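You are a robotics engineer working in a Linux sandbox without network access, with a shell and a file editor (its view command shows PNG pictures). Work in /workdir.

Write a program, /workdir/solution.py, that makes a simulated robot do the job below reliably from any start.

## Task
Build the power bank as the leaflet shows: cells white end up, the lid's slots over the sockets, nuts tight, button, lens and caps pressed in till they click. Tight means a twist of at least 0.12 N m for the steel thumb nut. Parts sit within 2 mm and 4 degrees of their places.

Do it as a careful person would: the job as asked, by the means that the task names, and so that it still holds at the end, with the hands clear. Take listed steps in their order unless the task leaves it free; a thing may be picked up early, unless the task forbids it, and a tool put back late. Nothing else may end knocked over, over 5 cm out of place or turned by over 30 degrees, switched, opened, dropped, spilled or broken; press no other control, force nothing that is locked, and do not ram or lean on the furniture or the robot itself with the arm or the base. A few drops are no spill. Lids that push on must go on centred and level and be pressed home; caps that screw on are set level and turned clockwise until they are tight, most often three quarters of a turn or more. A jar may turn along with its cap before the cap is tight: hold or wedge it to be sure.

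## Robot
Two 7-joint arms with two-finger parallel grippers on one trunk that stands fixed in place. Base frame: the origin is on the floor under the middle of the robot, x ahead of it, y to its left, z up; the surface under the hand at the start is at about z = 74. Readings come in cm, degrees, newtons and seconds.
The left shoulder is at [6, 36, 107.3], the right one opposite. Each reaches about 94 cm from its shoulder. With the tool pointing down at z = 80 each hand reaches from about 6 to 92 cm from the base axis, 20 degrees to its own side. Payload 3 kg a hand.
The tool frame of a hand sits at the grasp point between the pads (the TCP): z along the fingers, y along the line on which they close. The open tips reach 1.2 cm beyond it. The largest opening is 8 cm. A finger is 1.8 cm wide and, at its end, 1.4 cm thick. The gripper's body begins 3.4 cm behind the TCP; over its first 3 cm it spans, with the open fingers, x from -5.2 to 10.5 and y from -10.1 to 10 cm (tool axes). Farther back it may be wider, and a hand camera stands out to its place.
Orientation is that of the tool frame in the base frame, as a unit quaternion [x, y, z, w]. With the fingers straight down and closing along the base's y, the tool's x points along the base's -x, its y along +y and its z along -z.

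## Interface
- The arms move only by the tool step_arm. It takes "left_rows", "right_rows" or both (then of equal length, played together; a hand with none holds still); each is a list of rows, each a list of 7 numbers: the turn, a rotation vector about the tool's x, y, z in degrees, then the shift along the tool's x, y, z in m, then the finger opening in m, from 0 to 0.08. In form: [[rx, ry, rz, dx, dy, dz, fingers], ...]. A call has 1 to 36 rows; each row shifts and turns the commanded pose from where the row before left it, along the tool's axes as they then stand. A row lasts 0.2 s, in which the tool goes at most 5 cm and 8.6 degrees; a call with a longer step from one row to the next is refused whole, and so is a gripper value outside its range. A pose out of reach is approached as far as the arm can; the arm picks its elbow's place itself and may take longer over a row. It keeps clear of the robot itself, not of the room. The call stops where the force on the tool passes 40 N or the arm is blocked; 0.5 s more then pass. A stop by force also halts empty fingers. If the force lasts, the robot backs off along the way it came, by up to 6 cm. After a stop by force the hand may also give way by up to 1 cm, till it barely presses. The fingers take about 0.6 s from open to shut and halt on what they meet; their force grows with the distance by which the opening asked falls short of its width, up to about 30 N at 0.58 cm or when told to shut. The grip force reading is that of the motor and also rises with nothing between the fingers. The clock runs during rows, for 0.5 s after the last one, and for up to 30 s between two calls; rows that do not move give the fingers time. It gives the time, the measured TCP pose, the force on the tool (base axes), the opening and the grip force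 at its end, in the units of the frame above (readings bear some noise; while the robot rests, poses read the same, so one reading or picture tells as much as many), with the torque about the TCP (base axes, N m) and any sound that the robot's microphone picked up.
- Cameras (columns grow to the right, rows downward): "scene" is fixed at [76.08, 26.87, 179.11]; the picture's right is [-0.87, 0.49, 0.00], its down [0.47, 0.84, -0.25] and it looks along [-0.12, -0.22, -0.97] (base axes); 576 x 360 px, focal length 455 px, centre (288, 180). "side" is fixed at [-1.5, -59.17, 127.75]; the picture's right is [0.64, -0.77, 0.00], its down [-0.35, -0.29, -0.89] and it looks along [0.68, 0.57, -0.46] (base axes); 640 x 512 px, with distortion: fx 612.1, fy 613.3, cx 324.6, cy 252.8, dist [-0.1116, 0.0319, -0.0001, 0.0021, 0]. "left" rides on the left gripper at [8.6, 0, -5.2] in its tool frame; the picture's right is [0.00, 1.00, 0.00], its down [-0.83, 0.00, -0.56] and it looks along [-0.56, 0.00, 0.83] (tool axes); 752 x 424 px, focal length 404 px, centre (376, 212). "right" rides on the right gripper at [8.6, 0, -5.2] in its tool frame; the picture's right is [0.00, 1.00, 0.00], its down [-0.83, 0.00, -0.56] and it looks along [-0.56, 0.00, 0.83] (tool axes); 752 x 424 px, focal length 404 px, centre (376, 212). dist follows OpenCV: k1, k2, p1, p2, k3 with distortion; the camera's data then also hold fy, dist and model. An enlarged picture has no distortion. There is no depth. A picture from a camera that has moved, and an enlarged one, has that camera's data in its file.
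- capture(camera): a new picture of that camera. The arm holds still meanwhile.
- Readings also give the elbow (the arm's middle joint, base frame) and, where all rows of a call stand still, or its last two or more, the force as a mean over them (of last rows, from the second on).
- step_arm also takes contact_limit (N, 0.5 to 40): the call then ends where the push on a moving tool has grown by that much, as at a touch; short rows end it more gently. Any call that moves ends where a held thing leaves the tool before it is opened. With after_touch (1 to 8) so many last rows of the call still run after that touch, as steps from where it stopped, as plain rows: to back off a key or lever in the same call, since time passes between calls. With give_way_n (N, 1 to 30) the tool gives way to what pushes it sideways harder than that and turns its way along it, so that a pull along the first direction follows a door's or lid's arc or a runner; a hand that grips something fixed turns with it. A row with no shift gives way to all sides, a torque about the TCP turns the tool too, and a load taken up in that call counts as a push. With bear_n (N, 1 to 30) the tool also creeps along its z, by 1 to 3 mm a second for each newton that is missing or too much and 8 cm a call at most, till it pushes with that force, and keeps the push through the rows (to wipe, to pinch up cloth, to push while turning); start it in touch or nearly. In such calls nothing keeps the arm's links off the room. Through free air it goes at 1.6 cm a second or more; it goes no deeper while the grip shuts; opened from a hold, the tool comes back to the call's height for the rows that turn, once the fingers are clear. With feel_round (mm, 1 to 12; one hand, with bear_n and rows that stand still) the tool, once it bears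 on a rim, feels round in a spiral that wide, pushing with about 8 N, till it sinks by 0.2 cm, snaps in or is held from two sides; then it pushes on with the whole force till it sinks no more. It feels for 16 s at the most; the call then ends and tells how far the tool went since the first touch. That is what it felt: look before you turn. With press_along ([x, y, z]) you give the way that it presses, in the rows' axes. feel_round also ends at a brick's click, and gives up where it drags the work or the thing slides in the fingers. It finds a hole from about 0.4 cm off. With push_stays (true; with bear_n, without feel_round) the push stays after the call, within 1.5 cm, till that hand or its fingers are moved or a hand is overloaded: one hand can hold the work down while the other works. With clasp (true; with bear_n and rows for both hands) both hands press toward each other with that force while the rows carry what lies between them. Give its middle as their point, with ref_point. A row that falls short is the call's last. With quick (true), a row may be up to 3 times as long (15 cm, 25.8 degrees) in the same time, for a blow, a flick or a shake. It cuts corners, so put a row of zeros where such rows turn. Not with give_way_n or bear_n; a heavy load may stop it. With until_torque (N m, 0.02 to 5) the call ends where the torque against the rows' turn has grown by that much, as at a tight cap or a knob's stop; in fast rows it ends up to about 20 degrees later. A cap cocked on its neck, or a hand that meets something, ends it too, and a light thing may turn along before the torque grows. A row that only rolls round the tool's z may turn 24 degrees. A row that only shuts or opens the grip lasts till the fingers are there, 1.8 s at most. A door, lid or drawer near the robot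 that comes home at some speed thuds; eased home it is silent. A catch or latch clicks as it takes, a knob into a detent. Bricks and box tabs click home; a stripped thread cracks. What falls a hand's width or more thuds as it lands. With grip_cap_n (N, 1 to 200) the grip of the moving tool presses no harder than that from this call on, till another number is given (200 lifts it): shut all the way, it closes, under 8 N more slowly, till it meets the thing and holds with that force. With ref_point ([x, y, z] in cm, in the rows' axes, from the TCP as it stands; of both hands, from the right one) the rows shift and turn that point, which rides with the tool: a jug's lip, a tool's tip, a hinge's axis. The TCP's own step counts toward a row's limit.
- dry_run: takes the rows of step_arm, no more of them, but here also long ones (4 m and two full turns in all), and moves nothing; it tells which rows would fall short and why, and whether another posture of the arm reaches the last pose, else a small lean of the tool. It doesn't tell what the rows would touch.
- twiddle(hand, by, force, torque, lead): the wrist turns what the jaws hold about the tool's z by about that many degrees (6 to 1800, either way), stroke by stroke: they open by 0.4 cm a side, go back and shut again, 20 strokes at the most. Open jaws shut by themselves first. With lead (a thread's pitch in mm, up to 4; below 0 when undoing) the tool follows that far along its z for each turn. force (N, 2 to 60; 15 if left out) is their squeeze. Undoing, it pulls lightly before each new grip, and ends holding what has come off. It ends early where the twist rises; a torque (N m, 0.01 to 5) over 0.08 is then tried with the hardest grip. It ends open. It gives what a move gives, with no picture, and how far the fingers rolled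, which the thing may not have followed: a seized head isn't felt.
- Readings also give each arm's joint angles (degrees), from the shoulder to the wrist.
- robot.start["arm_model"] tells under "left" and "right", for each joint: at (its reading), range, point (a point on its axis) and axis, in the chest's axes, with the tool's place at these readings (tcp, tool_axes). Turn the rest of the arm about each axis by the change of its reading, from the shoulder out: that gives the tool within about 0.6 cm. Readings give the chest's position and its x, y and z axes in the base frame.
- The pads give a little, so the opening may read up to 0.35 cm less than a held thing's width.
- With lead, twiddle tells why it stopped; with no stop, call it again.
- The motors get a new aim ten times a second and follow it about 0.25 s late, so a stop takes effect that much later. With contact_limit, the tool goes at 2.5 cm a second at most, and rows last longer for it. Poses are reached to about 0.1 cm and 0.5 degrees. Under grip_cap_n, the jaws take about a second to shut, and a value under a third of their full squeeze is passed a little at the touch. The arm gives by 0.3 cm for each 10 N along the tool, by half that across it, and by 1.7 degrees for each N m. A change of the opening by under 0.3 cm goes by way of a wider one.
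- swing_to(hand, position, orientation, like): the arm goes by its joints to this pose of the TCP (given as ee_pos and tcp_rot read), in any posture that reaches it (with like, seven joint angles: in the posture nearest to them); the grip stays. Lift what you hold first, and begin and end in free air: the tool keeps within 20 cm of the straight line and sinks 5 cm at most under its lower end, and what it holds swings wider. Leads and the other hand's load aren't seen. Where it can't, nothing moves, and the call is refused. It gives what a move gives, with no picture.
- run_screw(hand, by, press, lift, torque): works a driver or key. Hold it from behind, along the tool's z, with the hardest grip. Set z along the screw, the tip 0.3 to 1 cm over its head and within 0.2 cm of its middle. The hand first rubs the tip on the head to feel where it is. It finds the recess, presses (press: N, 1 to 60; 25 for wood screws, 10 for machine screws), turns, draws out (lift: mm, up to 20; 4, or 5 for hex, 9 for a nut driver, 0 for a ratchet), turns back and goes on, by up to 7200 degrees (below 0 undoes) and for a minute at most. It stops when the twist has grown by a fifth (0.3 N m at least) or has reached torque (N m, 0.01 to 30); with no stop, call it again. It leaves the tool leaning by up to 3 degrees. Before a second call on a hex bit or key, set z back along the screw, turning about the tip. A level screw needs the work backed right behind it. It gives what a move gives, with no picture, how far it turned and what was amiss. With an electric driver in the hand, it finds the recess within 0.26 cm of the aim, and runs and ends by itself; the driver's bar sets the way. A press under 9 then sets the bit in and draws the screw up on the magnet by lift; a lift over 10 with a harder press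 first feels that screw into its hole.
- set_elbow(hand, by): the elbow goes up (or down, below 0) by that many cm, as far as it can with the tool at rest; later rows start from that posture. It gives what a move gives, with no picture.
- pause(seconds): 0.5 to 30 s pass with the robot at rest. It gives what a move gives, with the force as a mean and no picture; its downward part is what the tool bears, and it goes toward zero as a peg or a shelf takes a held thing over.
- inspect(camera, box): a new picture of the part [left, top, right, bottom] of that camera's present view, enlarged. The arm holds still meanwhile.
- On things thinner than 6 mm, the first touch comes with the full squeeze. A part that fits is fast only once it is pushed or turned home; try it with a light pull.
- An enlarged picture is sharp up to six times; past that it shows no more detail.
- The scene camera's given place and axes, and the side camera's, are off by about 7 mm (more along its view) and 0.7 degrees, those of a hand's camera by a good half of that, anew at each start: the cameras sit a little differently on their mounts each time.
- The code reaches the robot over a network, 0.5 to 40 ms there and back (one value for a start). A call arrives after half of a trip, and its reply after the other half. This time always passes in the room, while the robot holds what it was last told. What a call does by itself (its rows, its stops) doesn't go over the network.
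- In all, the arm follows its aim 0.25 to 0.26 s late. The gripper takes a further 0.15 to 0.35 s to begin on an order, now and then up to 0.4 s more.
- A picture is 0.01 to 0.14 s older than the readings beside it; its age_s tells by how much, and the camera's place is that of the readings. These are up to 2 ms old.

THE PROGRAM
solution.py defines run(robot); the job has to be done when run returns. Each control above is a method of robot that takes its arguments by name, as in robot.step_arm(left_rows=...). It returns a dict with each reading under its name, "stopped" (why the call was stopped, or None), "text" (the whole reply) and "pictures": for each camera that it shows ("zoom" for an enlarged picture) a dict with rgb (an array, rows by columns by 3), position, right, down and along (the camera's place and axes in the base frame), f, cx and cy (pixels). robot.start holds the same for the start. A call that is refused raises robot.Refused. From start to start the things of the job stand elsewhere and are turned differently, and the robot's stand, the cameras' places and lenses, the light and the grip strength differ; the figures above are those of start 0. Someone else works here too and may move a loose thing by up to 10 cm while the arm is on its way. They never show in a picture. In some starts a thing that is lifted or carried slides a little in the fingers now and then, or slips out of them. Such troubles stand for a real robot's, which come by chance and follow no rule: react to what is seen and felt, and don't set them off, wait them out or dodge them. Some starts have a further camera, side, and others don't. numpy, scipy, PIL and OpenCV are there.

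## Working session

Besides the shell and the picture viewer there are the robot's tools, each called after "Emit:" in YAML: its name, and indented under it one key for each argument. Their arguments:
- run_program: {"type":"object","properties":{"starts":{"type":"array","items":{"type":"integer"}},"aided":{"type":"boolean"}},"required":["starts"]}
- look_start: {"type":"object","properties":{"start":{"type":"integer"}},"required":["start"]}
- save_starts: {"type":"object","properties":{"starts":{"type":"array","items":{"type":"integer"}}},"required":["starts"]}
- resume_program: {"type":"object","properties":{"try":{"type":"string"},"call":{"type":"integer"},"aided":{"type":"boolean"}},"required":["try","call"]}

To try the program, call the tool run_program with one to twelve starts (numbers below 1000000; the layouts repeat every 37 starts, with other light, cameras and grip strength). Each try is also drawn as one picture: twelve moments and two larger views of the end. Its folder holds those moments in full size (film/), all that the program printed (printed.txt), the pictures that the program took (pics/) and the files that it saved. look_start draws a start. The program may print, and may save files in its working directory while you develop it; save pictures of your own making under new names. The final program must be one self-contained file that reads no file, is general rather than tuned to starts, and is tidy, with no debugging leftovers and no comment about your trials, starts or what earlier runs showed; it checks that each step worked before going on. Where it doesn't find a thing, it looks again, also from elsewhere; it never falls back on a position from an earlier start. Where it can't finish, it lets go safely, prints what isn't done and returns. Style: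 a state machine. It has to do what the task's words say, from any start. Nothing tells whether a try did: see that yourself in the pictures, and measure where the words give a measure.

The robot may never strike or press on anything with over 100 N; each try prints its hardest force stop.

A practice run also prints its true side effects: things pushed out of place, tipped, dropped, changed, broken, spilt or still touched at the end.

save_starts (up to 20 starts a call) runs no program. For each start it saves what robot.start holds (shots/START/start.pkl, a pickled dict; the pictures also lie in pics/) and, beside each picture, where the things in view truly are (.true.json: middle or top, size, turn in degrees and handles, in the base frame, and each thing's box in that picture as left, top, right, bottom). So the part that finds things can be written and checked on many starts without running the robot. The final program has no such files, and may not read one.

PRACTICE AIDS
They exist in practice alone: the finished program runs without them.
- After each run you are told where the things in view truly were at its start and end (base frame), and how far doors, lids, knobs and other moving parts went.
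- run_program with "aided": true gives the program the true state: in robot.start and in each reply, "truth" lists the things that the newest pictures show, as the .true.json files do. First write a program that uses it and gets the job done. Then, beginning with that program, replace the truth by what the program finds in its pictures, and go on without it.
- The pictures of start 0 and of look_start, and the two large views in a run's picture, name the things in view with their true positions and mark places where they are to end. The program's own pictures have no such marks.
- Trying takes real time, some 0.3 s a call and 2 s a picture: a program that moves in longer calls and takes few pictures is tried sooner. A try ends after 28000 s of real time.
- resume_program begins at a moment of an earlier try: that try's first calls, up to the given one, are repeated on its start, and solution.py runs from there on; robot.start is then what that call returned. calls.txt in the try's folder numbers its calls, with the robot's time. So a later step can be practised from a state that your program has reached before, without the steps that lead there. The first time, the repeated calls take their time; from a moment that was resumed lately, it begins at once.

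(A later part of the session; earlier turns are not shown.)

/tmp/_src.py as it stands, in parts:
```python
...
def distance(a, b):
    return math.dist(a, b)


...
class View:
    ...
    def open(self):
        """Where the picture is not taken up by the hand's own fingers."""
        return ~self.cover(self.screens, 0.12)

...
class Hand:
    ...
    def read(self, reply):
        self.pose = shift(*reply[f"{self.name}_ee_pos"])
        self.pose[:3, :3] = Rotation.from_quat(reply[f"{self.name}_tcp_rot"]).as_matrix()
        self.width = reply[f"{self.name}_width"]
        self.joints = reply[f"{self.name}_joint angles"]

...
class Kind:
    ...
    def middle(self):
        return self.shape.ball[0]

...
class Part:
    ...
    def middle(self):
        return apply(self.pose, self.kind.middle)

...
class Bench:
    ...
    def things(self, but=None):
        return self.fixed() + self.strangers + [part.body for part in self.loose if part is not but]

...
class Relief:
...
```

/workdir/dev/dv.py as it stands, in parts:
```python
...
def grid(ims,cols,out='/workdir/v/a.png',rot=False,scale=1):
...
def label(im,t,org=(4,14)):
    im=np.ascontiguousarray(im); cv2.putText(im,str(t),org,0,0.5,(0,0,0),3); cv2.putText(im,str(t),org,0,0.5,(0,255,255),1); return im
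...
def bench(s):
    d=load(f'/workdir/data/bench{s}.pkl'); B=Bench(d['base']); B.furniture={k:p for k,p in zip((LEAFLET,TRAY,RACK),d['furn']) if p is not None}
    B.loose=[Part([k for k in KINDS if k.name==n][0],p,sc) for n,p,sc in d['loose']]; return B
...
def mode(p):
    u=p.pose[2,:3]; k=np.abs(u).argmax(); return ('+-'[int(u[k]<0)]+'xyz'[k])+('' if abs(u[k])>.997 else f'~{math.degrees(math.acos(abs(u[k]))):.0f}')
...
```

```bash
cd /workdir; W=190 dev/lg 039_start247 376 396; W=190 dev/lg 039_start247 442 456; cat dev/lk.py; cat dev/dv.py
```

```text
 look#376 place lens score 0.69 moved [0.04 0.03 -0.04 -0.07 -0.09 0. ]
== #376 510s cpu72 choose cap(18)
== #376 510s cpu72 plan cap(18)
 route ('cap', '+z', ([81.65, -23.1 , 74.66])) dragRt12y-0o0.00^0.00c16.7 > pickRt0y161o2.37^0.00c1.1 > carryRt0y90o1.87^0.00c0.8
== #376 510s cpu73 drag cap(18)
 #377 511s step L1 70.61,-6.43,18.47 err[-0.05 -0.15 -0.3 ] F[-0.3 -0.3 -0.9] w2.97 q24,53,16,60,-13,69,-36 
 #378 514s swin L0 41.96,47.97,33.99 err[-28.7 54.25 15.22] F[0.1 -0.4 -0.3] w2.97 q-18,-30,-1,147,0,63,-18 
 #380 516s step L5 42.00,47.95,33.99 err[0. -0.05 -0.01] F[0.2 0.2 0. ] w2.97 q-17,-30,-1,147,0,63,-18 
 #381 518s swin R0 63.28,-33.72,26.13 err[21.28 14.28 -7.87] F[-0.1 -0.2 -0.7] w8.0 q0,11,0,114,5,60,-2 
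 #383 521s step R10 81.25,-21.81,10.24 err[0.27 0.07 0.04] F[0.2 -0.1 -0.5] w3.02 q6,64,4,50,6,73,6 
 look#384 hover cap score 0.97 moved [-0.01 0.03 -0. -0.02 0. 0.26]
 #385 522s step R3 81.20,-21.80,10.24 err[0.24 0.04 0.04] F[0.2 0. -0.2] w0.0 q6,64,4,51,6,73,6 
 #386 523s step R2 80.97,-21.82,10.24 err[0.01 0.02 0.04] F[0.2 0. 0. ] w0.0 q6,63,4,53,6,72,6 
 #387 526s step R12 80.76,-21.84,4.25 err[-0.2 0. -0.1] F[0.3 0.1 0.3] w0.0 q6,68,4,51,6,68,5 cl4.0 
 #388 529s step R17 80.75,-21.83,2.91 err[-0.21 0.01 0.86] F[0. 0.3 0.8] w0.0 q7,70,4,50,6,67,5 cl3.0 @row 12: TOUCH
 #389 533s step R16 80.37,-27.85,2.47 err[0.04 -0.03 -0.44] F[-2.9 -0.9 4.4] w0.0 q2,67,4,57,6,65,0 {'bear_n': 6, 'press_along': [-0.14705270970819687, -0.14664489031616804, 0.97819771861911
 #390 534s step R5 80.34,-27.70,7.30 err[-0.03 0.15 -0.17] F[0.1 -0.4 0.8] w0.0 q2,61,4,60,6,67,1 
== #390 534s cpu73 choose cap(18)
== #390 534s cpu73 examine cap(18)
 #392 538s step R16 74.03,-33.80,15.91 err[-0.03 0.24 -0.05] F[0.3 0. 0.2] w8.0 q-8,30,10,109,-8,27,-54 
 #395 542s step R18 77.32,-25.74,14.81 err[0. 0.22 -0.16] F[0.2 0.1 0.3] w8.0 q13,42,-7,84,5,54,34 
 look#396 examine cap score 0.00 moved None
== #396 542s cpu77 choose cap(18)
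== #396 542s cpu77 survey cap(18)
 look#442 examine cap score 0.97 moved [0.02 0.05 0.02 0.03 -0.01 0.06]
== #442 581s cpu83 choose cap(18)
== #442 581s cpu83 plan cap(18)
 route ('cap', '-z', ([81.6 , -25.34, 74.68])) dragRt12y-0o0.00^0.00c16.6 > pickRt0y164o1.86^0.00c1.0 > hand_overLt90y0o2.17^0.00c4.0 > carryLt0y-90o1.87^0.00c0.8
== #442 581s cpu85 drag cap(18)
 #444 586s step R9 80.91,-24.05,10.03 err[-0.03 0.06 -0.17] F[0.3 0.2 -0.3] w3.01 q28,70,-45,53,52,81,-10 
 look#445 hover cap score 0.98 moved [-0.04 0.01 -0. -0.04 -0. -0.4 ]
 #446 588s step R3 80.85,-24.03,10.16 err[-0.05 0.07 -0.04] F[-0.4 0. -0.3] w0.0 q28,70,-45,53,52,81,-10 
 #447 590s step R12 80.90,-23.98,4.42 err[-0. 0.12 0.05] F[0.6 0.1 -0.8] w0.0 q27,76,-45,50,55,78,-10 cl4.0 
 #448 594s step R17 80.93,-24.06,2.90 err[0.03 0.04 0.83] F[0.3 0.1 1.1] w0.0 q27,78,-44,48,55,77,-10 cl3.0 @row 13: TOUCH
 #449 597s step R13 80.78,-28.53,2.20 err[-0.07 0.03 -0.7 ] F[-3.1 0.4 7. ] w0.0 q24,77,-44,51,55,76,-14 {'bear_n': 6, 'press_along': [-0.14700247868705574, -0.14640199345341695, 0.978241650
 #450 598s step R5 80.84,-28.45,6.84 err[0.06 0.08 -0.36] F[0.1 0.3 -0.1] w0.0 q26,72,-44,54,52,78,-14 
== #450 598s cpu85 choose cap(18)
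== #450 598s cpu85 examine cap(18)
 #452 604s step R24 74.61,-37.18,18.34 err[-0.05 0.17 -0.23] F[-0.5 -0.2 0.2] w7.96 q34,32,-34,112,59,17,-158 
 #455 608s step R21 71.24,-28.63,15.04 err[0.05 0.14 -0.28] F[-0.1 -0.1 -0.3] w7.96 q60,46,-58,110,60,40,-23 
 look#456 examine cap score 0.00 moved None
== #456 608s cpu88 choose cap(18)
== #456 608s cpu88 examine cap(18)
exec(open('/workdir/dev/dv.py').read())
def stream(path):
    with open(path,'rb') as f:
        while True:
            try: yield pickle.load(f)
            except EOFError: return
def fatv(o):
    v=View(dict(o,rgb=cv2.imdecode(np.frombuffer(o['png'],np.uint8),1)),o['tool'],o['mount'],[(finger_solids(o['width']),o['tool'])]); v.width=o['width']; return v
def looks(run,ns=None,tag=None,kind=None):
    for L in stream(f'/workdir/runs/{run}/looks.pkl'):
        if (ns is None or L['n'] in ns) and (tag is None or L['tag']==tag) and (kind is None or L['kind']==kind):
            L['views']=[fatv(v) for v in L['views']]; L['k']=KIND[L['kind']]; yield L
def state(run,n,i=-1):
    import io
    g={f'k{i}':k for i,k in enumerate(KINDS)}; g.update({f's{i}':k.shape for i,k in enumerate(KINDS)}); g.update({f'step{i}':s for i,s in enumerate(STEPS)}); g.update(BASE=BASE,TRAY=TRAY,RACK=RACK,LEAFLET=LEAFLET)
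    class R:
        Refused=KeyError
        start=dict(pictures={h:dict(f=403.7,cx=376,cy=212,rgb=np.zeros((424,752,3))) for h in('left','right')},**{h+k:v for h in('left','right') for k,v in(('_ee_pos',[42,40,108]),('_tcp_rot',[0,1,0,0]),('_width',8),('_ft_force',[0,0,0]),('_joint angles',[0]*7))})
    J=Job(R); g.update(rig=J.rig,left=J.rig.left,right=J.rig.right)
    class U(pickle.Unpickler):
        def persistent_load(s,k): return globals()[k[6:]] if k.startswith('class:') else g[k]
    m,name,blob=[x for x in stream(f'/workdir/runs/{run}/states.pkl') if x[0]<=n][i]
    d=U(io.BytesIO(blob)).load(); J.__dict__.update(d['job'])
    for h in J.rig.hands: h.__dict__.update(d['hands'][h.name])
    return J
if __name__=='__main__' and len(sys.argv)>1 and sys.argv[0].endswith('lk.py'):
    ims=[]
    for a in sys.argv[1:]:
        run,ns=a.split(':')
        for L in looks(run,list(map(int,ns.split(',')))):
            for v in L['views']: ims.append(label(overlay(v,[(L['k'].shape,L['before'] if L['after'] is None else L['after'])],gain=1.2),f"{run[-3:]} #{L['n']} {L['tag']} {L['score']:.2f}"))
    grid(ims,2 if len(ims)<=4 else 3,scale=.8 if len(ims)<=4 else .62)
import glob,pickle,sys,os,time,json
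_src=''.join(open(f).read() for f in sorted(glob.glob('/workdir/src/*.py')))
open('/tmp/_src.py','w').write(_src)
exec(compile(_src,'/tmp/_src.py','exec'))
np.set_printoptions(precision=3,suppress=True,linewidth=160)
def load(f): return pickle.load(open(f,'rb'))
def toolof(r,h):
    T=shift(*r[h+'_ee_pos']); T[:3,:3]=Rotation.from_quat(r[h+'_tcp_rot']).as_matrix(); return T
NOM=twist([8.645,0,-5.24,-26.82,-26.82,87.1])
def oldview(f,m=None):
    p=load(f); g=frame(p['position'],p['along'],p['right'])
    return View(p,g@inverse(NOM),NOM if m is None else NOM@twist(m))
def overlay(view,items,scale=1,gain=1.0,own=True):
    im=np.clip(255*(view.rgb[:,:,::-1]/255.)**(1/gain),0,255).astype(np.uint8)
    im=cv2.resize(im,None,fx=scale,fy=scale,interpolation=cv2.INTER_CUBIC)
    for k,(shape,pose) in enumerate(items):
        others=[it for j,it in enumerate(items) if j!=k] if own else []
        pts,n=view.visible_edges(shape,pose,others)
        for p in view.project(apply(pose,pts)):
            q=((p+0.5)*scale-0.5)*16
            cv2.circle(im,(int(q[0]),int(q[1])),14,[(0,255,255),(255,0,255),(255,255,0)][k%3],-1,cv2.LINE_AA,4)
    return im
def grid(ims,cols,out='/workdir/v/a.png',rot=False,scale=1):
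    ims=list(ims)
    if rot: ims=[i[::-1,::-1] for i in ims]
    h=max(i.shape[0] for i in ims); w=max(i.shape[1] for i in ims)
    ims=[np.pad(i,((0,h-i.shape[0]),(0,w-i.shape[1]),(0,0))) for i in ims]
    while len(ims)%cols: ims.append(np.zeros_like(ims[0]))
    im=np.vstack([np.hstack(ims[i:i+cols]) for i in range(0,len(ims),cols)])
    if scale!=1: im=cv2.resize(im,None,fx=scale,fy=scale,interpolation=cv2.INTER_AREA)
    cv2.imwrite(out,im)
def label(im,t,org=(4,14)):
    im=np.ascontiguousarray(im); cv2.putText(im,str(t),org,0,0.5,(0,0,0),3); cv2.putText(im,str(t),org,0,0.5,(0,255,255),1); return im
def dimfit(groups,p0,reaches,fixed=(),sig=0.15):
    """groups: list of (views, build(p)->(shape,pose), screens). Fits the numbers in p on edges."""
    names=[k for k in p0 if k not in fixed]; p=dict(p0)
    for reach in reaches:
        ms=[];cols=[]
        for views,build,screens in groups:
            shape,pose=build(p)
            alt=[build({**p,k:p[k]+1e-4}) for k in names]
            for v in views:
                eye=apply(inverse(pose),v.eye); P,T=shape.edges(eye)
                keep=shape.visible(P,T,eye); keep[keep]=v.shows(apply(pose,P[keep]),screens=screens)
                pts,n=v.visible_edges(shape,pose,screens); m=match_edges(v,shape,pose,reach,screens)
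                base=(v.project(apply(pose,P[keep]))*n).sum(1); J=[]
                for s,po in alt:
                    Q,_=s.edges(apply(inverse(po),v.eye))
                    J.append(((v.project(apply(po,Q[keep]))*n).sum(1)-base)/1e-4 if len(Q)==len(P) else 0*base)
                ms.append(m); cols.append(np.array(J).T.reshape(len(base),len(names)))
        sp=np.array([2. if k.rstrip('0123456789') in('x','y','z','yaw','tx','ty') else sig for k in names])
        st=robust_step(ms,cols,np.zeros(len(names)),sp,reach)
        for k,d in zip(names,st): p[k]+=float(d)
    print('median px',[round(float(np.median(np.abs(m.misses[m.weights>.5]))),2) for m in ms if (m.weights>.5).any()][:16]); print({k:round(v,3) for k,v in p.items() if k in names})
    return p
def got(f):
    def fat(o):
        if isinstance(o,dict) and o.get('view')==1:
            v=View(dict(o,rgb=cv2.imdecode(np.frombuffer(o['png'],np.uint8),1)),o['tool'],o['mount'],[(finger_solids(o['width']),o['tool'])]); v.width=o['width']; return v
        if isinstance(o,dict): return {k:fat(v) for k,v in o.items()}
        if isinstance(o,list): return [fat(v) for v in o]
        return o
    return fat(load(f))
def bgr(v,gain=1.0): return overlay(v,[],gain=gain)

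def scene(s):
    """survey views with calibrated mounts"""
    f=[f for f in sorted(glob.glob(f'/workdir/runs/*_start{s}/out.pkl')) if os.path.getsize(f)>5e6][-1]; o=got(f)
    cal='/032_' in f and load('/workdir/data/cal.pkl').get(s) or {**{h:c['mount'] for h,c in o['cal'].items()},'base':o['cal']['right']['base']}
    for q in o['survey']:
        for v in [q['full'],*q['tiles']]: v.set_mount(cal[q['hand']])
    o['base']=cal['base']; o['fulls']=[q['full'] for q in o['survey']]; o['tiles']=[t for q in o['survey'] for t in q['tiles']]
    return o
def ortho(views,z=74.,res=8,xr=(28,104),yr=(-66,56)):
    xs=np.arange(xr[1],xr[0],-1/res); ys=np.arange(yr[1],yr[0],-1/res)
    P=np.stack([*np.meshgrid(xs,ys,indexing='ij'),np.full((len(xs),len(ys)),z)],-1)
    best=np.full(P.shape[:2],1e9); im=np.zeros(P.shape[:2]+(3,),np.uint8)
    for v in views:
        px=v.project(P).astype(np.float32); ok=cv2.remap(v.open.astype(np.uint8),px[...,0],px[...,1],cv2.INTER_NEAREST)>0
        d=np.where(ok,np.linalg.norm(P-v.eye,axis=2),1e9); m=d<best; best[m]=d[m]
        im[m]=cv2.remap(v.rgb[:,:,::-1],px[...,0],px[...,1],cv2.INTER_LINEAR)[m]
    return im
def tri(*pairs):
    A=np.zeros((3,3));b=np.zeros(3)
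    for v,px in pairs:
        d=unit(v.rays(px)); M=np.eye(3)-np.outer(d,d); A+=M; b+=M@v.eye
    return np.linalg.solve(A,b)
def bench(s):
    d=load(f'/workdir/data/bench{s}.pkl'); B=Bench(d['base']); B.furniture={k:p for k,p in zip((LEAFLET,TRAY,RACK),d['furn']) if p is not None}
    B.loose=[Part([k for k in KINDS if k.name==n][0],p,sc) for n,p,sc in d['loose']]; return B
def crop(v,pt,half,px=120,items=(),gain=1.3):
    c=v.project(pt); r=half*v.scale(pt); k=px/(2*r)
    M=np.array([[k,0,px/2-k*c[0]],[0,k,px/2-k*c[1]]]); im=cv2.warpAffine(bgr(v,gain),M,(px,px),flags=cv2.INTER_CUBIC)
    for sh,po in items:
        for q in v.project(apply(po,v.visible_edges(sh,po)[0]))@M[:,:2].T+M[:,2]: cv2.circle(im,(int(q[0]*16),int(q[1]*16)),10,(0,255,255),-1,cv2.LINE_AA,4)
    return im
def oblique(vs,pt):
    c=[v for v in vs if v.shows(pt,margin=25)[0]]
    return sorted(c,key=lambda v:-distance(v.eye[:2],pt[:2]))

def mode(p):
    u=p.pose[2,:3]; k=np.abs(u).argmax(); return ('+-'[int(u[k]<0)]+'xyz'[k])+('' if abs(u[k])>.997 else f'~{math.degrees(math.acos(abs(u[k]))):.0f}')
KIND={k.name:k for k in KINDS}
```

```bash
cd /workdir; export OMP_NUM_THREADS=1; python3 dev/lk.py 039_start247:384,396,445,456
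```

```text
(no output)
```

View /workdir/v/a.png

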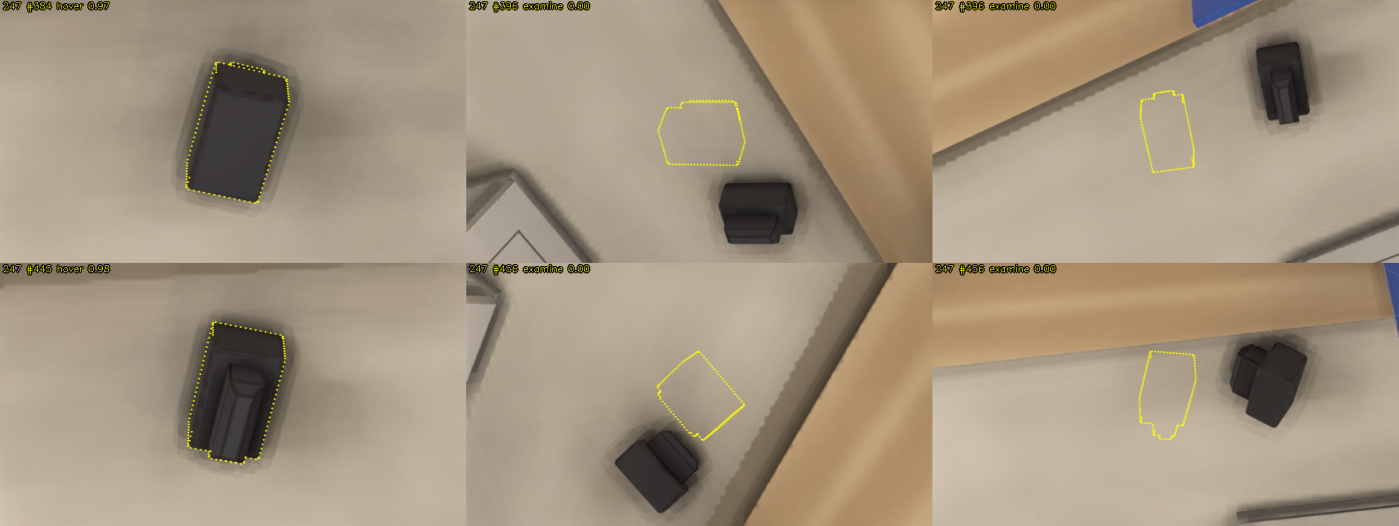

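```bash
cd /workdir; cat dev/tplan.py; cat dev/mkb.py; ls data | tr '\n' ' '
```

```text
exec(open('/workdir/dev/dv.py').read())
class FakeRobot:
    start=dict(pictures={h:dict(f=403.7,cx=376,cy=212,rgb=np.zeros((424,752,3))) for h in('left','right')},**{h+k:v for h in('left','right') for k,v in(('_ee_pos',[42,40,108]),('_tcp_rot',[0,1,0,0]),('_width',8),('_joint angles',[0]*7))})
def desc(m): return f"{m.name[:4]}{m.hand.name[0].upper()}"+(f"t{angle_between(m.tool[:3,2],-EZ):.0f}" if angle_between(m.tool[:3,2],-EZ)>5 else '')+(f"^{m.rise:.2f}" if m.rise>.01 else '')+(f"{m.slide[:2].round().astype(int).tolist()}" if m.name=='drag' else '')
def simulate(s,verbose,B=None,first=0):
    B=B or bench(s); rig=Rig(FakeRobot); out=[s]; T=time.time(); steps=STEPS[first:]; n=0
    for p in B.loose: p.sure=True
    while steps and n<60:
        step=steps[0]; n+=1
        t=time.time(); own=[p for p in B.loose if p.kind is step.kind]; r=own and next_route(rig,B,steps,B.base,None)
        if not r:
            out.append(f"**{step.kind.name} NONE {[(mode(p),p.middle.round(1).tolist()) for p in own]}({time.time()-t:.0f}s)"); B.loose=[p for p in B.loose if p not in own[:1]]
        else:
            p=r[0].part; B.loose.remove(p); cost=sum(m.cost for m in r)
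            if verbose or p.kind is not step.kind or r[0].name=='drag' or cost>9.5 or time.time()-t>4: out.append(f"{'' if p.kind is step.kind else f'@{20-len(steps)}:'}{p.kind.name[:4]}{mode(p)}:"+'>'.join(map(desc,r))+f"={cost:.1f}"+(f"({time.time()-t:.0f}s)" if time.time()-t>3 else ''))
            if r[0].name=='drag':
                q=Part(p.kind,shift(*r[0].slide)@p.pose if distance((p.middle+r[0].slide)[:2],r[0].result.middle[:2])>1 else r[0].result.pose,sure=True); B.loose.append(q); continue
            if r[-1].name=='put_down': r[-1].part.sure=True; B.loose.append(r[-1].part); continue
        B.built.append(Part(step.kind,B.base@shift(*step.place))); steps=steps[1:]
    print(*out,f'{time.time()-T:.0f}s',flush=True)
if __name__=='__main__' and sys.argv[0].endswith('tplan.py'):
    for s in sys.argv[1:]: simulate(abs(int(s)),int(s)<0)
exec(open('/workdir/dev/lk.py').read())
for run in sys.argv[1:]:
    s=int(run.split('start')[1]); J=state(run,10**6,0); B=J.bench
    ex={}
    for L in stream(f'/workdir/runs/{run}/looks.pkl'):
        if L['tag']=='examine' and L['after'] is not None:
            for p in B.loose:
                if p.kind in lookalikes(KIND[L['kind']]) and distance(p.pose[:3,3],L['before'][:3,3])<.3: p.kind=KIND[L['kind']]; p.pose=L['after']
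    pickle.dump(dict(base=B.base,furn=[B.furniture.get(k) for k in(LEAFLET,TRAY,RACK)],loose=[(p.kind.name,p.pose,p.score) for p in B.loose]),open(f'/workdir/data/bench{185+s%37}.pkl','wb'))
    print(s,185+s%37,[k.name for k in KINDS if B.missing(k)])
bench185.pkl bench186.pkl bench187.pkl bench188.pkl bench189.pkl bench190.pkl bench191.pkl bench192.pkl bench193.pkl bench194.pkl bench195.pkl bench196.pkl bench197.pkl bench198.pkl bench199.pkl bench200.pkl bench201.pkl bench202.pkl bench203.pkl bench204.pkl bench205.pkl bench206.pkl bench207.pkl bench208.pkl bench209.pkl bench210.pkl bench211.pkl bench212.pkl bench213.pkl bench214.pkl bench215.pkl cal.pkl fx.pkl 
```

```bash
cd /workdir; cat src/c_models.py
```

```text
# ----------------------------------------------------------------------------------------------
# The kit's dimensions. A part's frame has x along its length and z up, as it sits in the power bank.
# The base's frame stands on the table, with x to the robot's right and y away from it.
# ----------------------------------------------------------------------------------------------

TABLE = 74.0
STUD_X, STUD_TOP = 3.8, 10.27
ROW_Y, CELL_PITCH, POCKET_TOP = 1.65, 2.1, 2.6
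RACK_HOLES = [(x, y) for x in (-6.6, -2.2, 2.2, 6.6) for y in (-2.4, 2.4)]
FINGER_HALF_WIDTH, FINGER_THICKNESS, FINGER_TIP = 0.87, 1.43, 1.2


def base_shape():
    shape = Shape(0.27).box(0, 0, 0, 0.51, 12.38, 8.78, foot=False).block(0, 0, 0.5, 0.9, 9.6, 6.0)
    for s in (-1, 1):
        shape.box(s * 7.28, 0, 0, 0.23, 2.18, 2.355, foot=False).barrel(s * 7.405, 0, 0.23, 0.52, 0.458, rims=(0, 1))
        shape.box(s * 5.324, 0, 0.51, 0.985, 0.922, 3.965, foot=False)
        shape.box(0, s * 3.53, 0.51, 0.985, 5.97, 0.922, foot=False)
        shape.barrel(s * STUD_X, 0, 1.0, 10.04, 0.248, rims=(0, 0))
        shape.barrel(s * STUD_X, 0, 10.04, STUD_TOP, 0.248, 0.103, rims=(0, 1))
        shape.rectangle(0, s * 1.646, 2.592, 8.452, 2.177).rectangle(0, s * 1.646, 1.076, 8.197, 0.716)
        for k in (-1, 1):
            shape.block(0, s * 1.646 + k * 1.04, 0.9, 2.592, 8.452, 0.1)
        for k in range(-2, 3):
            shape.block(k * 2.088, s * 1.646, 0.9, 2.592, 0.1, 2.177)
    return shape


def tray_shape():
    shape = Shape(0.6).box(0, 0, 0, 1.38, 27, 23, foot=False)
    shape.circle(-1.5, -8.5, 1.38, 0.39).circle(3, -8.5, 1.38, 0.55)
    return shape.rectangle(7.2, -8.5, 1.38, 1.33, 0.58).rectangle(11.2, -8.5, 1.38, 1.33, 0.58)


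def rack_shape():
    shape = Shape(0.45).box(0, 0, 0, 2.0, 18, 9.6, foot=False)
    for x, y in RACK_HOLES:
        shape.circle(x, y, 2.0, 0.95)
    return shape


def leaflet_shape():
    """The leaflet's leaning board with its printed frames; the origin is the middle of its foot."""
    shape = Shape(0.8).box(0, 14.85, -0.3, 0, 42, 29.7, foot=False)
    for y in (0.85, 9.6, 18.25):
        shape.line((-20.15, y, 0), (20.15, y, 0))
    for k in range(6):
        shape.line(((k - 2.5) * 8.07, 9.6 if k in (2, 4) else 0.85, 0), ((k - 2.5) * 8.07, 26.8, 0))
    return shape.moved(shift(0, 0, 0.25) @ turn(EX, 60)).block(0, 9.7, 0, 0.2, 42, 19.4)


def finger_edges(opening):
    """The edges of a hand's own fingers that face its camera, in the tool's frame."""
    shape = Shape(0.08)
    for s in (-1, 1):
        pad = opening / 2
        for y in (pad + 0.948, pad + FINGER_THICKNESS):
            shape.line((FINGER_HALF_WIDTH, s * y, -0.4), (FINGER_HALF_WIDTH, s * y, 0.8))
        shape.line((FINGER_HALF_WIDTH, s * (pad + 0.1), -0.51), (FINGER_HALF_WIDTH, s * (pad + 0.9), -0.51))
        shape.line((0.7, s * (pad + 0.1), 1.146), (0.7, s * (pad + 1.25), 1.146))
    return shape


def finger_solids(opening):
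    shape = Shape()
    for s in (-1, 1):
        shape.block(0, s * (opening / 2 + 0.68), -0.6, 1.1, 1.76, 1.54)
        shape.block(0, s * (opening / 2 + 1.2), -3.4, -0.5, 2.1, 2.6)
    return shape


def cell_shape():
    shape = Shape(0.12).barrel(0, 0, 0.11, 6.4, 0.908, rims=(1, 0)).barrel(0, 0, 6.4, 6.5, 0.908, 0.758, rims=(0, 1))
    return shape.circle(0, 0, 6.5, 0.397)


def charger_shape():
    shape = Shape(0.15).box(0, 0, 0, 6.0, 5.78, 0.15)
    return shape.box(-1.3, -0.23, 2.6, 3.8, 1.2, 0.3).box(0.9, -0.14, 2.72, 3.72, 1.0, 0.12)


def bar_shape():
    shape = Shape(0.15).box(0, 0, 0, 0.86, 8.49, 2.2).rectangle(0, 0, 0.86, 7.6, 0.715).rectangle(0, 0, 0, 8.2, 1.9)
    for k in range(4):
        shape.circle((k - 1.5) * CELL_PITCH, 0, 0.86, 0.213)
    return shape


def socket_board_shape():
    shape = Shape(0.15).box(0, 0, 0, 0.15, 8.8, 5.0, corner=0.35)
    shape.box(0, 0, 0.15, 0.917, 3.0, 1.39).box(-1.3, 1.7, 0.15, 0.69, 0.8, 0.8)
    for s in (-1, 1):
        shape.circle(s * STUD_X, 0, 0.15, 0.287).box(s * 1.3, -1.7, 0.15, 0.907, 1.36, 0.596)
    return shape


def sleeve_shape():
    shape = Shape(0.25)
    for z in (0, 7.73):
        shape.rectangle(0, 0, z, 9.57, 5.97, corner=0.55).rectangle(0, 0, z, 9.2, 5.6, corner=0.4)
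    for s in (-1, 1):
        shape.block(0, s * 2.892, 0, 7.73, 9.1, 0.185).block(s * 4.692, 0, 0, 7.73, 0.185, 5.5)
        for t in (-1, 1):
            shape.barrel(s * 4.435, t * 2.635, 0, 7.73, 0.35, rims=(0, 0))
    return shape


def lid_shape():
    shape = Shape(0.15).box(0, 0, 0, 0.7, 9.6, 6.0, corner=0.5).rectangle(0, 0, 0.7, 2.99, 1.19)
    for s in (-1, 1):
        shape.circle(s * STUD_X, 0, 0.7, 0.277).rectangle(s * 1.3, -1.7, 0.7, 1.246, 0.506)
    return shape.circle(-1.3, 1.7, 0.7, 0.366).circle(1.3, 1.7, 0.7, 0.518)


def nut_shape():
    shape = Shape(0.07).barrel(0, 0, 0, 0.416, 0.6, rims=(1, 0)).barrel(0, 0, 0.416, 1.173, 0.913, rims=(1, 0))
    return shape.barrel(0, 0, 1.173, 1.3, 0.913, 0.82, rims=(0, 1)).circle(0, 0, 1.3, 0.286).circle(0, 0, 0, 0.286)


def plug_shape(stem, head, top, crown):
    shape = Shape(0.07).barrel(0, 0, 0, 0.16, stem - 0.1, stem, rims=(1, 0)).barrel(0, 0, 0.16, 0.59, stem, rims=(0, 1))
    return shape.barrel(0, 0, 0.59, 1.275, head, rims=(1, top > 1.4)).barrel(0, 0, 1.275, top, head, crown, rims=(0, 1))


def cap_shape():
    shape = Shape(0.07, outline_only=True).box(0, 0, 0.637, 1.365, 1.55, 0.957).box(0, 0, 0.165, 0.637, 1.21, 0.46)
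    return shape.box(0, 0, 0, 0.165, 1.01, 0.26)
```

```bash
cd /workdir; export OMP_NUM_THREADS=1; (python3 dev/tplan.py $(seq 185 200) > /tmp/tp1.txt 2>&1 &  python3 dev/tplan.py $(seq 201 215) > /tmp/tp2.txt 2>&1; wait); cat /tmp/tp1.txt /tmp/tp2.txt | cut -c1-700
```

```text
185 cont+z:dragRt12[2, -9]>pickR>carrR^0.61=17.9 6s
186 **cap NONE [('+z', [78.2, -5.0, 74.5])](0s) 9s
187 @0:cap+z:pickLt6>put_Lt7=5.4 **contact bar NONE [('+z', [71.4, -49.8, 74.4]), ('+z', [94.3, -37.8, 74.4])](2s) **contact bar NONE [('+z', [94.3, -37.8, 74.4])](0s) 7s
188 5s
189 cont+z:pickLt28>put_Lt28>pickR>carrR^0.61=10.0 5s
190 cell+z:pickLt21>put_Lt15>pickR>carrR^1.25=10.5 6s
191 cont+z~8:dragRt24[3, 0]>pickRt14>put_Rt14>pickR>carrR^0.61=23.4 cont+z~8:dragRt24[6, 1]>pickRt14>put_Rt14>pickR>carrR^0.61=26.2 21s
192 @0:nut+z:dragRt24[-1, 3]>pickLt7>put_L=22.6 @0:nut+z:pickR>put_R=4.4 cont+z:dragRt24[-6, 1]>pickR>carrR^0.61=19.5 slee+y:pickLt50>put_Lt40>pickL>carrL=11.1 8s
193 @0:cap-z:pickL>put_L=4.2 @9:slee+z:pickRt5>put_R=5.0 @9:lens-z:pickRt37>put_Rt40=9.8 23s
194 **nut NONE [('+y~34', [95.7, 57.5, 74.9])](0s) 5s
195 @0:cap+z:dragRt12[3, 1]>pickRt10>put_Rt7=20.8 @0:cap+z:dragRt12[3, 1]>pickRt14>put_Rt7=21.6 6s
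196 @0:lens-z:pickRt7>put_Rt7=4.4 **cell NONE [](0s) 5s
197 @0:cont+z:pickR>put_R=3.8 cont+z:dragRt12[1, -4]>pickR>carrR^0.61=19.7 5s
198 cell+z:pickLt42>put_Lt40>pickR>carrR^1.25=12.7 **cap NONE [('+y', [74.2, -14.9, 74.5])](1s) 10s
199 **nut NONE [('+z', [66.9, 8.5, 74.6])](1s) 25s
200 @0:lens-z:pickRt17>put_Rt7=7.8 cell+z:pickRt23>put_Rt15>pickR>carrR^1.25=10.8 cap+z:pickLt28>put_Lt28>pickR>carrR=9.6 7s
201 **nut NONE [('+y', [97.2, -41.5, 74.9])](0s) 5s
202 cell+z:pickRt13>put_Rt7>pickR>carrR^1.25=9.7 cont+z~40:dragR[-1, 3]>pickR>carrR^0.32=19.3 **contact bar NONE [('-z', [87.6, -24.0, 74.4])](1s) cap+z:pickRt40>put_Rt40>pickR>carrR=10.9 16s
203 @0:cont+z:dragLt24[0, 3]>pickL>put_L=20.2 @0:cap-z:dragLt36[-3, -1]>pickL>put_L=19.5 @0:nut-z:pickL>put_L=6.2 @0:cont+z:pickL>put_L=4.3 @0:cap-z:pickL>put_L=3.1 7s
204 5s
205 @0:cont+z:dragR[-3, 0]>pickRt14>put_Rt14=22.2 **cell NONE [](0s) nut+y:pickR>handLt48>put_Lt7>pickR>carrR=13.0 **nut NONE [](0s) 6s
206 @0:slee+z:pickR>put_R=3.2 @0:cap+z:dragR[-3, 1]>pickR>put_R=17.9 cell+z:pickLt33>put_Lt28>pickR>carrR^1.25=12.1 cell+z:pickRt32>put_Rt28>pickR>carrR^1.25=12.3 lens+y:pickL>handRt82>carrRt28=11.2 **cap NONE [('+z', [93.3, -48.5, 74.5])](0s) 6s
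207 butt-z:pickRt40>handLt90>carrLt28=10.8 **cap NONE [](0s) 5s
208 @0:lens-z:pickRt28>put_Rt28=8.8 **nut NONE [('+y', [72.0, -22.1, 74.9])](0s) 14s
209 cell+z:pickRt23>put_Rt15>pickR>carrR^1.25=10.5 cont+z:dragRt36[1, -3]>pickRt7>carrR^0.61=20.9 cont+z:dragRt24[-6, -10]>pickRt6>carrR^0.61=22.4 8s
210 **nut NONE [('+y', [96.1, -49.2, 74.9])](0s) 5s
211 @0:cap+z:pickLt28>put_Lt28=7.0 **nut NONE [('+y', [96.5, -49.9, 74.9])](0s) 5s
212 **cell NONE [](0s) **nut NONE [('+y', [95.5, -49.0, 74.9])](0s) 4s
213 **contact bar NONE [('+z', [79.9, -7.5, 74.4])](1s) **nut NONE [('+y~21', [48.1, 8.2, 75.0])](0s) 18s
214 @0:cap+z:pickLt15>put_Lt15=5.2 6s
215 cont+z:dragRt24[-6, 1]>pickR>carrR^0.61=20.3 5s
```

```bash
cd /workdir; export OMP_NUM_THREADS=1; cat > dev/cases.py <<'EOF'
exec(open('/workdir/dev/tplan.py').read())
def draw(B,centre,half=11,px=300,mark=None,built=False):
    r=Relief(B.things(),centre,half,2*half/px); h=r.widened[0]
    im=cv2.applyColorMap(np.uint8(np.clip(np.sqrt(np.maximum(h,0)/11),0,1)*255),cv2.COLORMAP_TURBO); im[h<.01]=(60,60,60)
    im=im.T.transpose(1,2,0) if 0 else im.transpose(1,0,2)[::-1,::-1].copy()
    return im
if __name__=='__main__' and sys.argv[0].endswith('cases.py'):
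    ims=[]
    for a in sys.argv[1:]:
        s,k,*xy=a.split(','); B=bench(int(s)); ps=[p for p in B.loose if p.kind.name.startswith(k)]
        ps=[min(ps,key=lambda p:distance(p.middle[:2],np.array(xy,float)))] if xy else ps
        for p in ps: ims.append(label(draw(B,p.middle),f"{s} {k}{mode(p)} {p.middle[0]:.1f},{p.middle[1]:.1f},{p.middle[2]-74:.1f}"))
    grid(ims,5)
EOF
python3 dev/cases.py 186,cap,78,-5 187,cont 198,cap,74,-15 199,nut,67,8 202,cont 206,cap 208,nut,72,-22 213,cont,80,-7 185,cont 191,cont 192,cont 195,cap 197,cont
```

```text
(no output)
```

View /workdir/v/a.png

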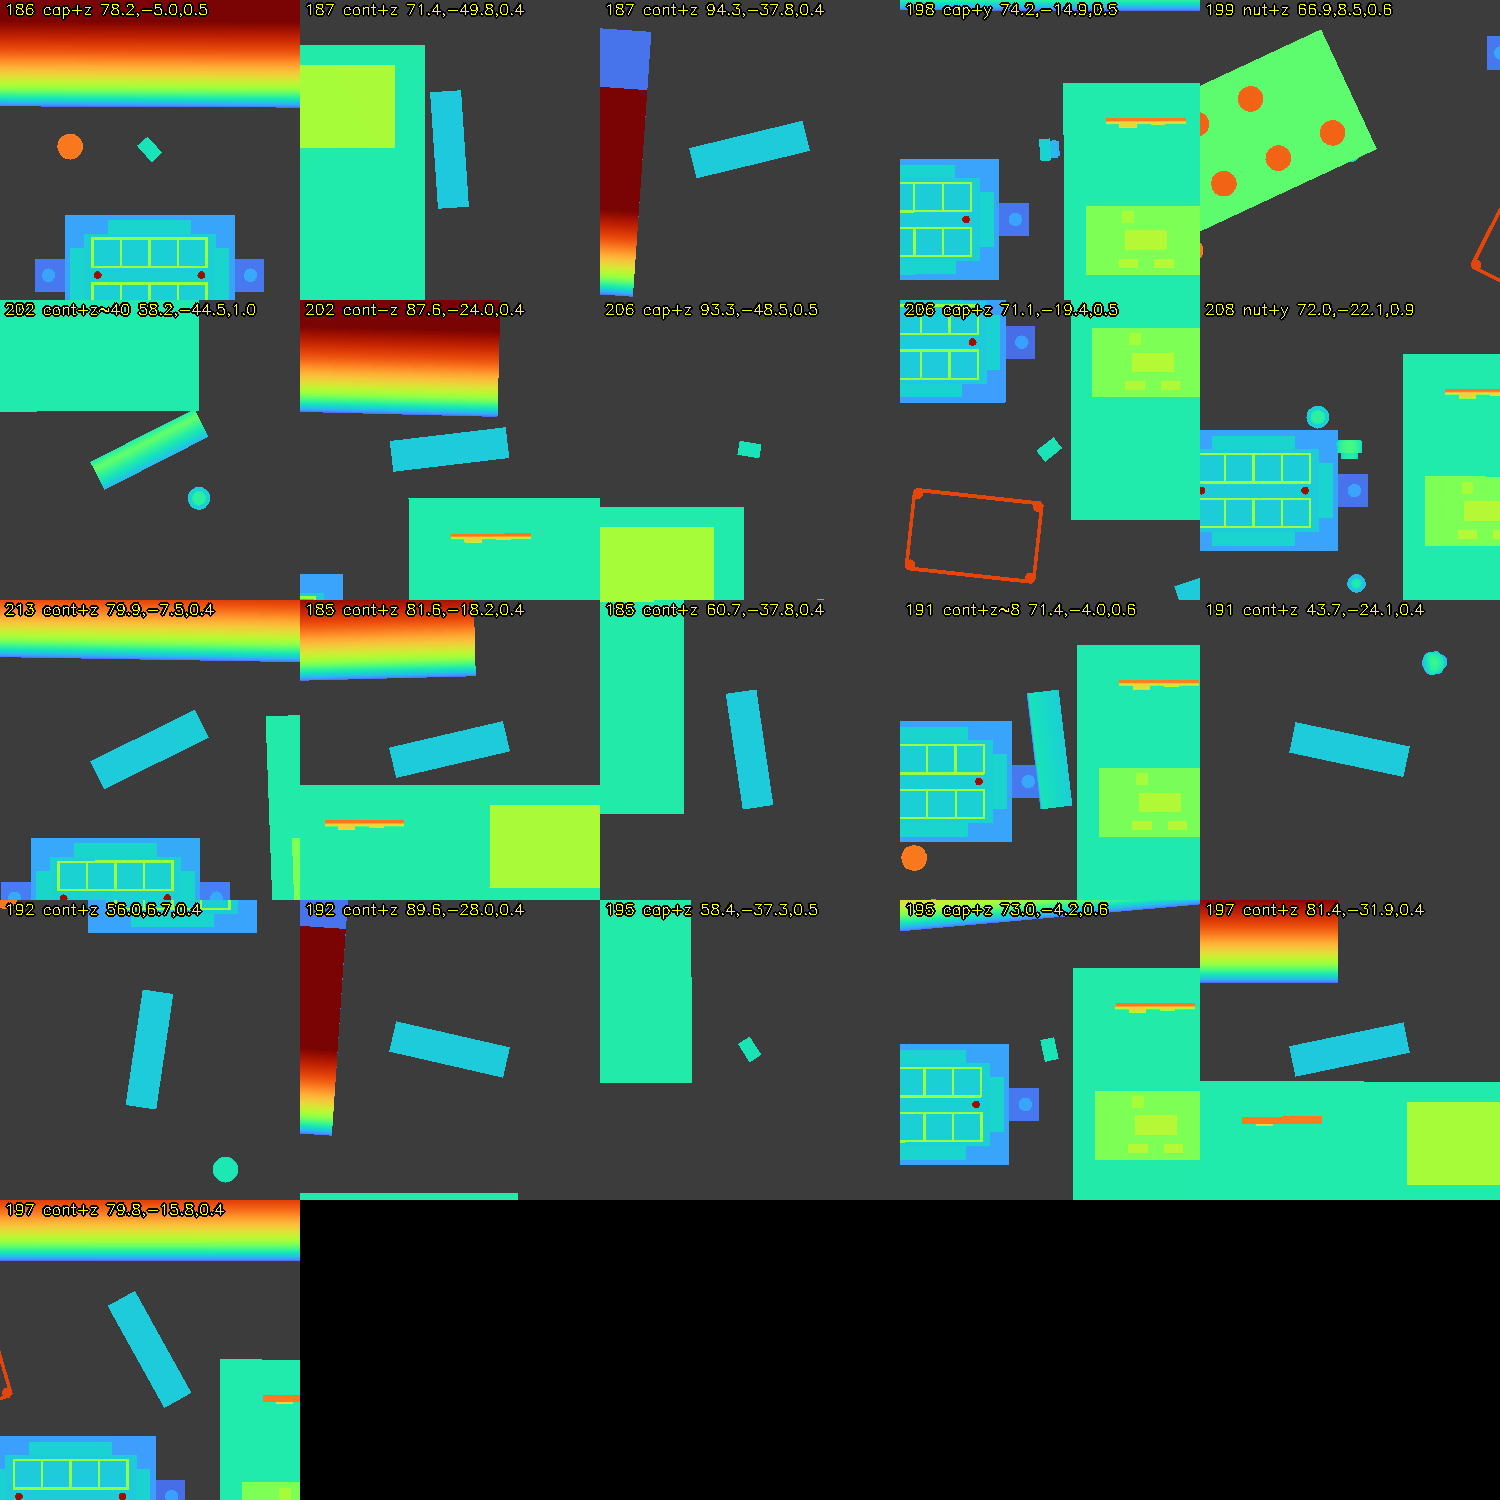

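```bash
cd /workdir; for d in runs/03[3-9]_start*; do [ -f $d/log.txt ] || continue; p=$(grep -c "^== .* pick " $d/log.txt); l=$(grep -c "^ *#.*left the tool" $d/log.txt); s=$(grep -c "SLID" $d/log.txt); t=$(grep -c "heard:.*thud" $d/log.txt); m=$(grep -c "not where it was" $d/log.txt); echo "$(basename $d) picks $p left $l slid $s thud $t moved $m $(grep -B12 '^ *#.*left the tool' $d/log.txt | grep '^==' | awk '{print $5,$6}' | tr '\n' ';' | cut -c1-100)"; done
```

```text
037_start201 picks 10 left 1 slid 0 thud 0 moved 0 plan cell(1);pick cell(1);
037_start203 picks 9 left 1 slid 0 thud 0 moved 0 plan charging;let_go charging;
037_start204 picks 1 left 0 slid 0 thud 0 moved 0 
037_start222 picks 10 left 0 slid 0 thud 0 moved 0 
037_start226 picks 15 left 1 slid 0 thud 0 moved 0 choose cell(6);plan cell(6);pick cell(6);
037_start227 picks 14 left 0 slid 0 thud 0 moved 0 
038_start204 picks 5 left 0 slid 0 thud 0 moved 0 
038_start206 picks 11 left 0 slid 0 thud 0 moved 0 
038_start208 picks 1 left 0 slid 0 thud 0 moved 0 
038_start209 picks 1 left 0 slid 0 thud 0 moved 0 
038_start222 picks 9 left 0 slid 0 thud 0 moved 0 
038_start226 picks 20 left 1 slid 0 thud 1 moved 0 plan nut(14);seat nut(14);
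038_start227 picks 13 left 2 slid 0 thud 1 moved 0 plan cell(5);seat cell(5);pick cell(6);
039_start246 picks 3 left 1 slid 0 thud 1 moved 0 plan button(16);hand_over button(16);
039_start247 picks 5 left 0 slid 1 thud 0 moved 1 
039_start248 picks 8 left 0 slid 0 thud 0 moved 0 
039_start249 picks 6 left 0 slid 0 thud 0 moved 0 
039_start250 picks 8 left 2 slid 2 thud 0 moved 0 pick cell(1);
039_start251 picks 8 left 0 slid 2 thud 0 moved 0 
039_start252 picks 9 left 0 slid 1 thud 0 moved 0 
```

```bash
cd /workdir; for r in 037_start201 037_start226 038_start226 038_start227; do echo "=== $r"; grep -B6 -A3 "^ *#.*left the tool" runs/$r/log.txt | sed -E "s/\{.contact_limit.: ([0-9.]+)\}/cl\1/; s/; the commanded pose is now the measured one//; s/ +/ /g; s/q-?[0-9]+(,-?[0-9]+){6}//; s/err\[[^]]*\]//; s/F\[[^]]*\]//" | grep -v "route\|look" | cut -c1-170; done
```

```text
=== 037_start201
 #87 128s step L2 46.22,34.41,10.16   w3.26 
 #88 130s step L8 46.18,34.51,6.48   w3.26 cl4.0 
 #89 132s step L5 46.23,34.54,5.95   w3.26 cl4.0 
 #90 132s step L2 46.19,34.46,5.94   w3.26 cl4.0 
 #91 134s step L1 46.19,34.46,5.94   w1.78 {'grip_cap_n': 15.0} 
 #92 135s step L3 46.01,34.36,7.40   w1.77 
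 #93 137s step L4 46.05,34.44,10.31   w0.01 stopped in row 4 (left hand): the held thing left the tool
!! SETBACK the cell didn't come along: stopped in row 4 (left hand): the held thing left the tool
== #93 137s cpu35 recover cell(1)
 #94 139s step L4 46.08,34.31,14.42   w0.01 
=== 037_start226
 #269 350s step L3 40.98,1.94,10.37   w3.26 
 #270 352s step L7 41.04,1.97,6.89   w3.26 cl4.0 
 #271 353s step L5 40.99,2.03,6.42   w3.26 cl4.0 
 #272 356s step L1 41.00,2.04,6.43   w1.77 {'grip_cap_n': 15.0} 
 #273 357s step L3 40.96,2.05,7.88   w1.85 
 #274 358s step L4 40.98,2.00,10.21   w0.0 stopped in row 4 (left hand): the held thing left the tool
!! SETBACK the cell didn't come along: stopped in row 4 (left hand): the held thing left the tool
== #274 358s cpu37 recover cell(6)
 #275 359s step L4 41.05,2.03,14.55   w0.0 
=== 038_start226
 #443 638s step L3 36.20,-18.10,2.86   w1.72  
 #444 639s step L6 36.19,-18.02,10.15   w1.72  
== #445 639s cpu47 plan nut(14)
== #446 639s cpu47 seat nut(14)
 #447 644s step L20 68.73,8.12,13.75   w0.0  heard: thud | stopped in row 19 (left hand): the held thing left the tool
!! SETBACK the left hand was stopped on its way: stopped in row 19 (left hand): the held thing left the tool
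== #447 644s cpu47 recover nut(14)
 #448 644s step L2 68.68,7.99,14.61   w0.0  
=== 038_start227
 #231 323s step R3 51.82,-3.77,7.37   w1.78  
 #232 325s step R4 51.82,-3.87,10.10   w1.78  
== #233 325s cpu37 plan cell(5)
== #234 325s cpu37 seat cell(5)
 #235 327s step R20 63.29,-7.86,18.26   w0.01  heard: thud | stopped in row 10 (right hand): the held thing left the tool
!! SETBACK the right hand was stopped on its way: stopped in row 10 (right hand): the held thing left the tool
== #235 327s cpu37 recover cell(5)
== #235 327s cpu37 survey cell(5)
--
 #343 466s step L8 87.32,8.86,6.81   w3.28  cl4.0 
 #344 467s step L5 87.29,8.78,6.21   w3.28  cl4.0 
 #345 468s step L2 87.14,8.74,6.16   w3.28  cl4.0 
 #346 469s step L2 87.22,8.87,6.19   w3.28  cl4.0 
 #347 471s step L1 87.21,8.88,6.18   w1.76  {'grip_cap_n': 15.0} 
 #348 472s step L3 87.17,8.81,7.66   w1.74  
 #349 474s step L4 87.14,8.89,10.22   w0.01  stopped in row 4 (left hand): the held thing left the tool
!! SETBACK the cell didn't come along: stopped in row 4 (left hand): the held thing left the tool
== #349 474s cpu60 recover cell(6)
 #350 476s step L4 87.19,9.01,14.57   w0.01  
```

```bash
cd /workdir; export OMP_NUM_THREADS=1; python3 dev/lk.py 039_start250:222,310,322
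```

```text
(no output)
```

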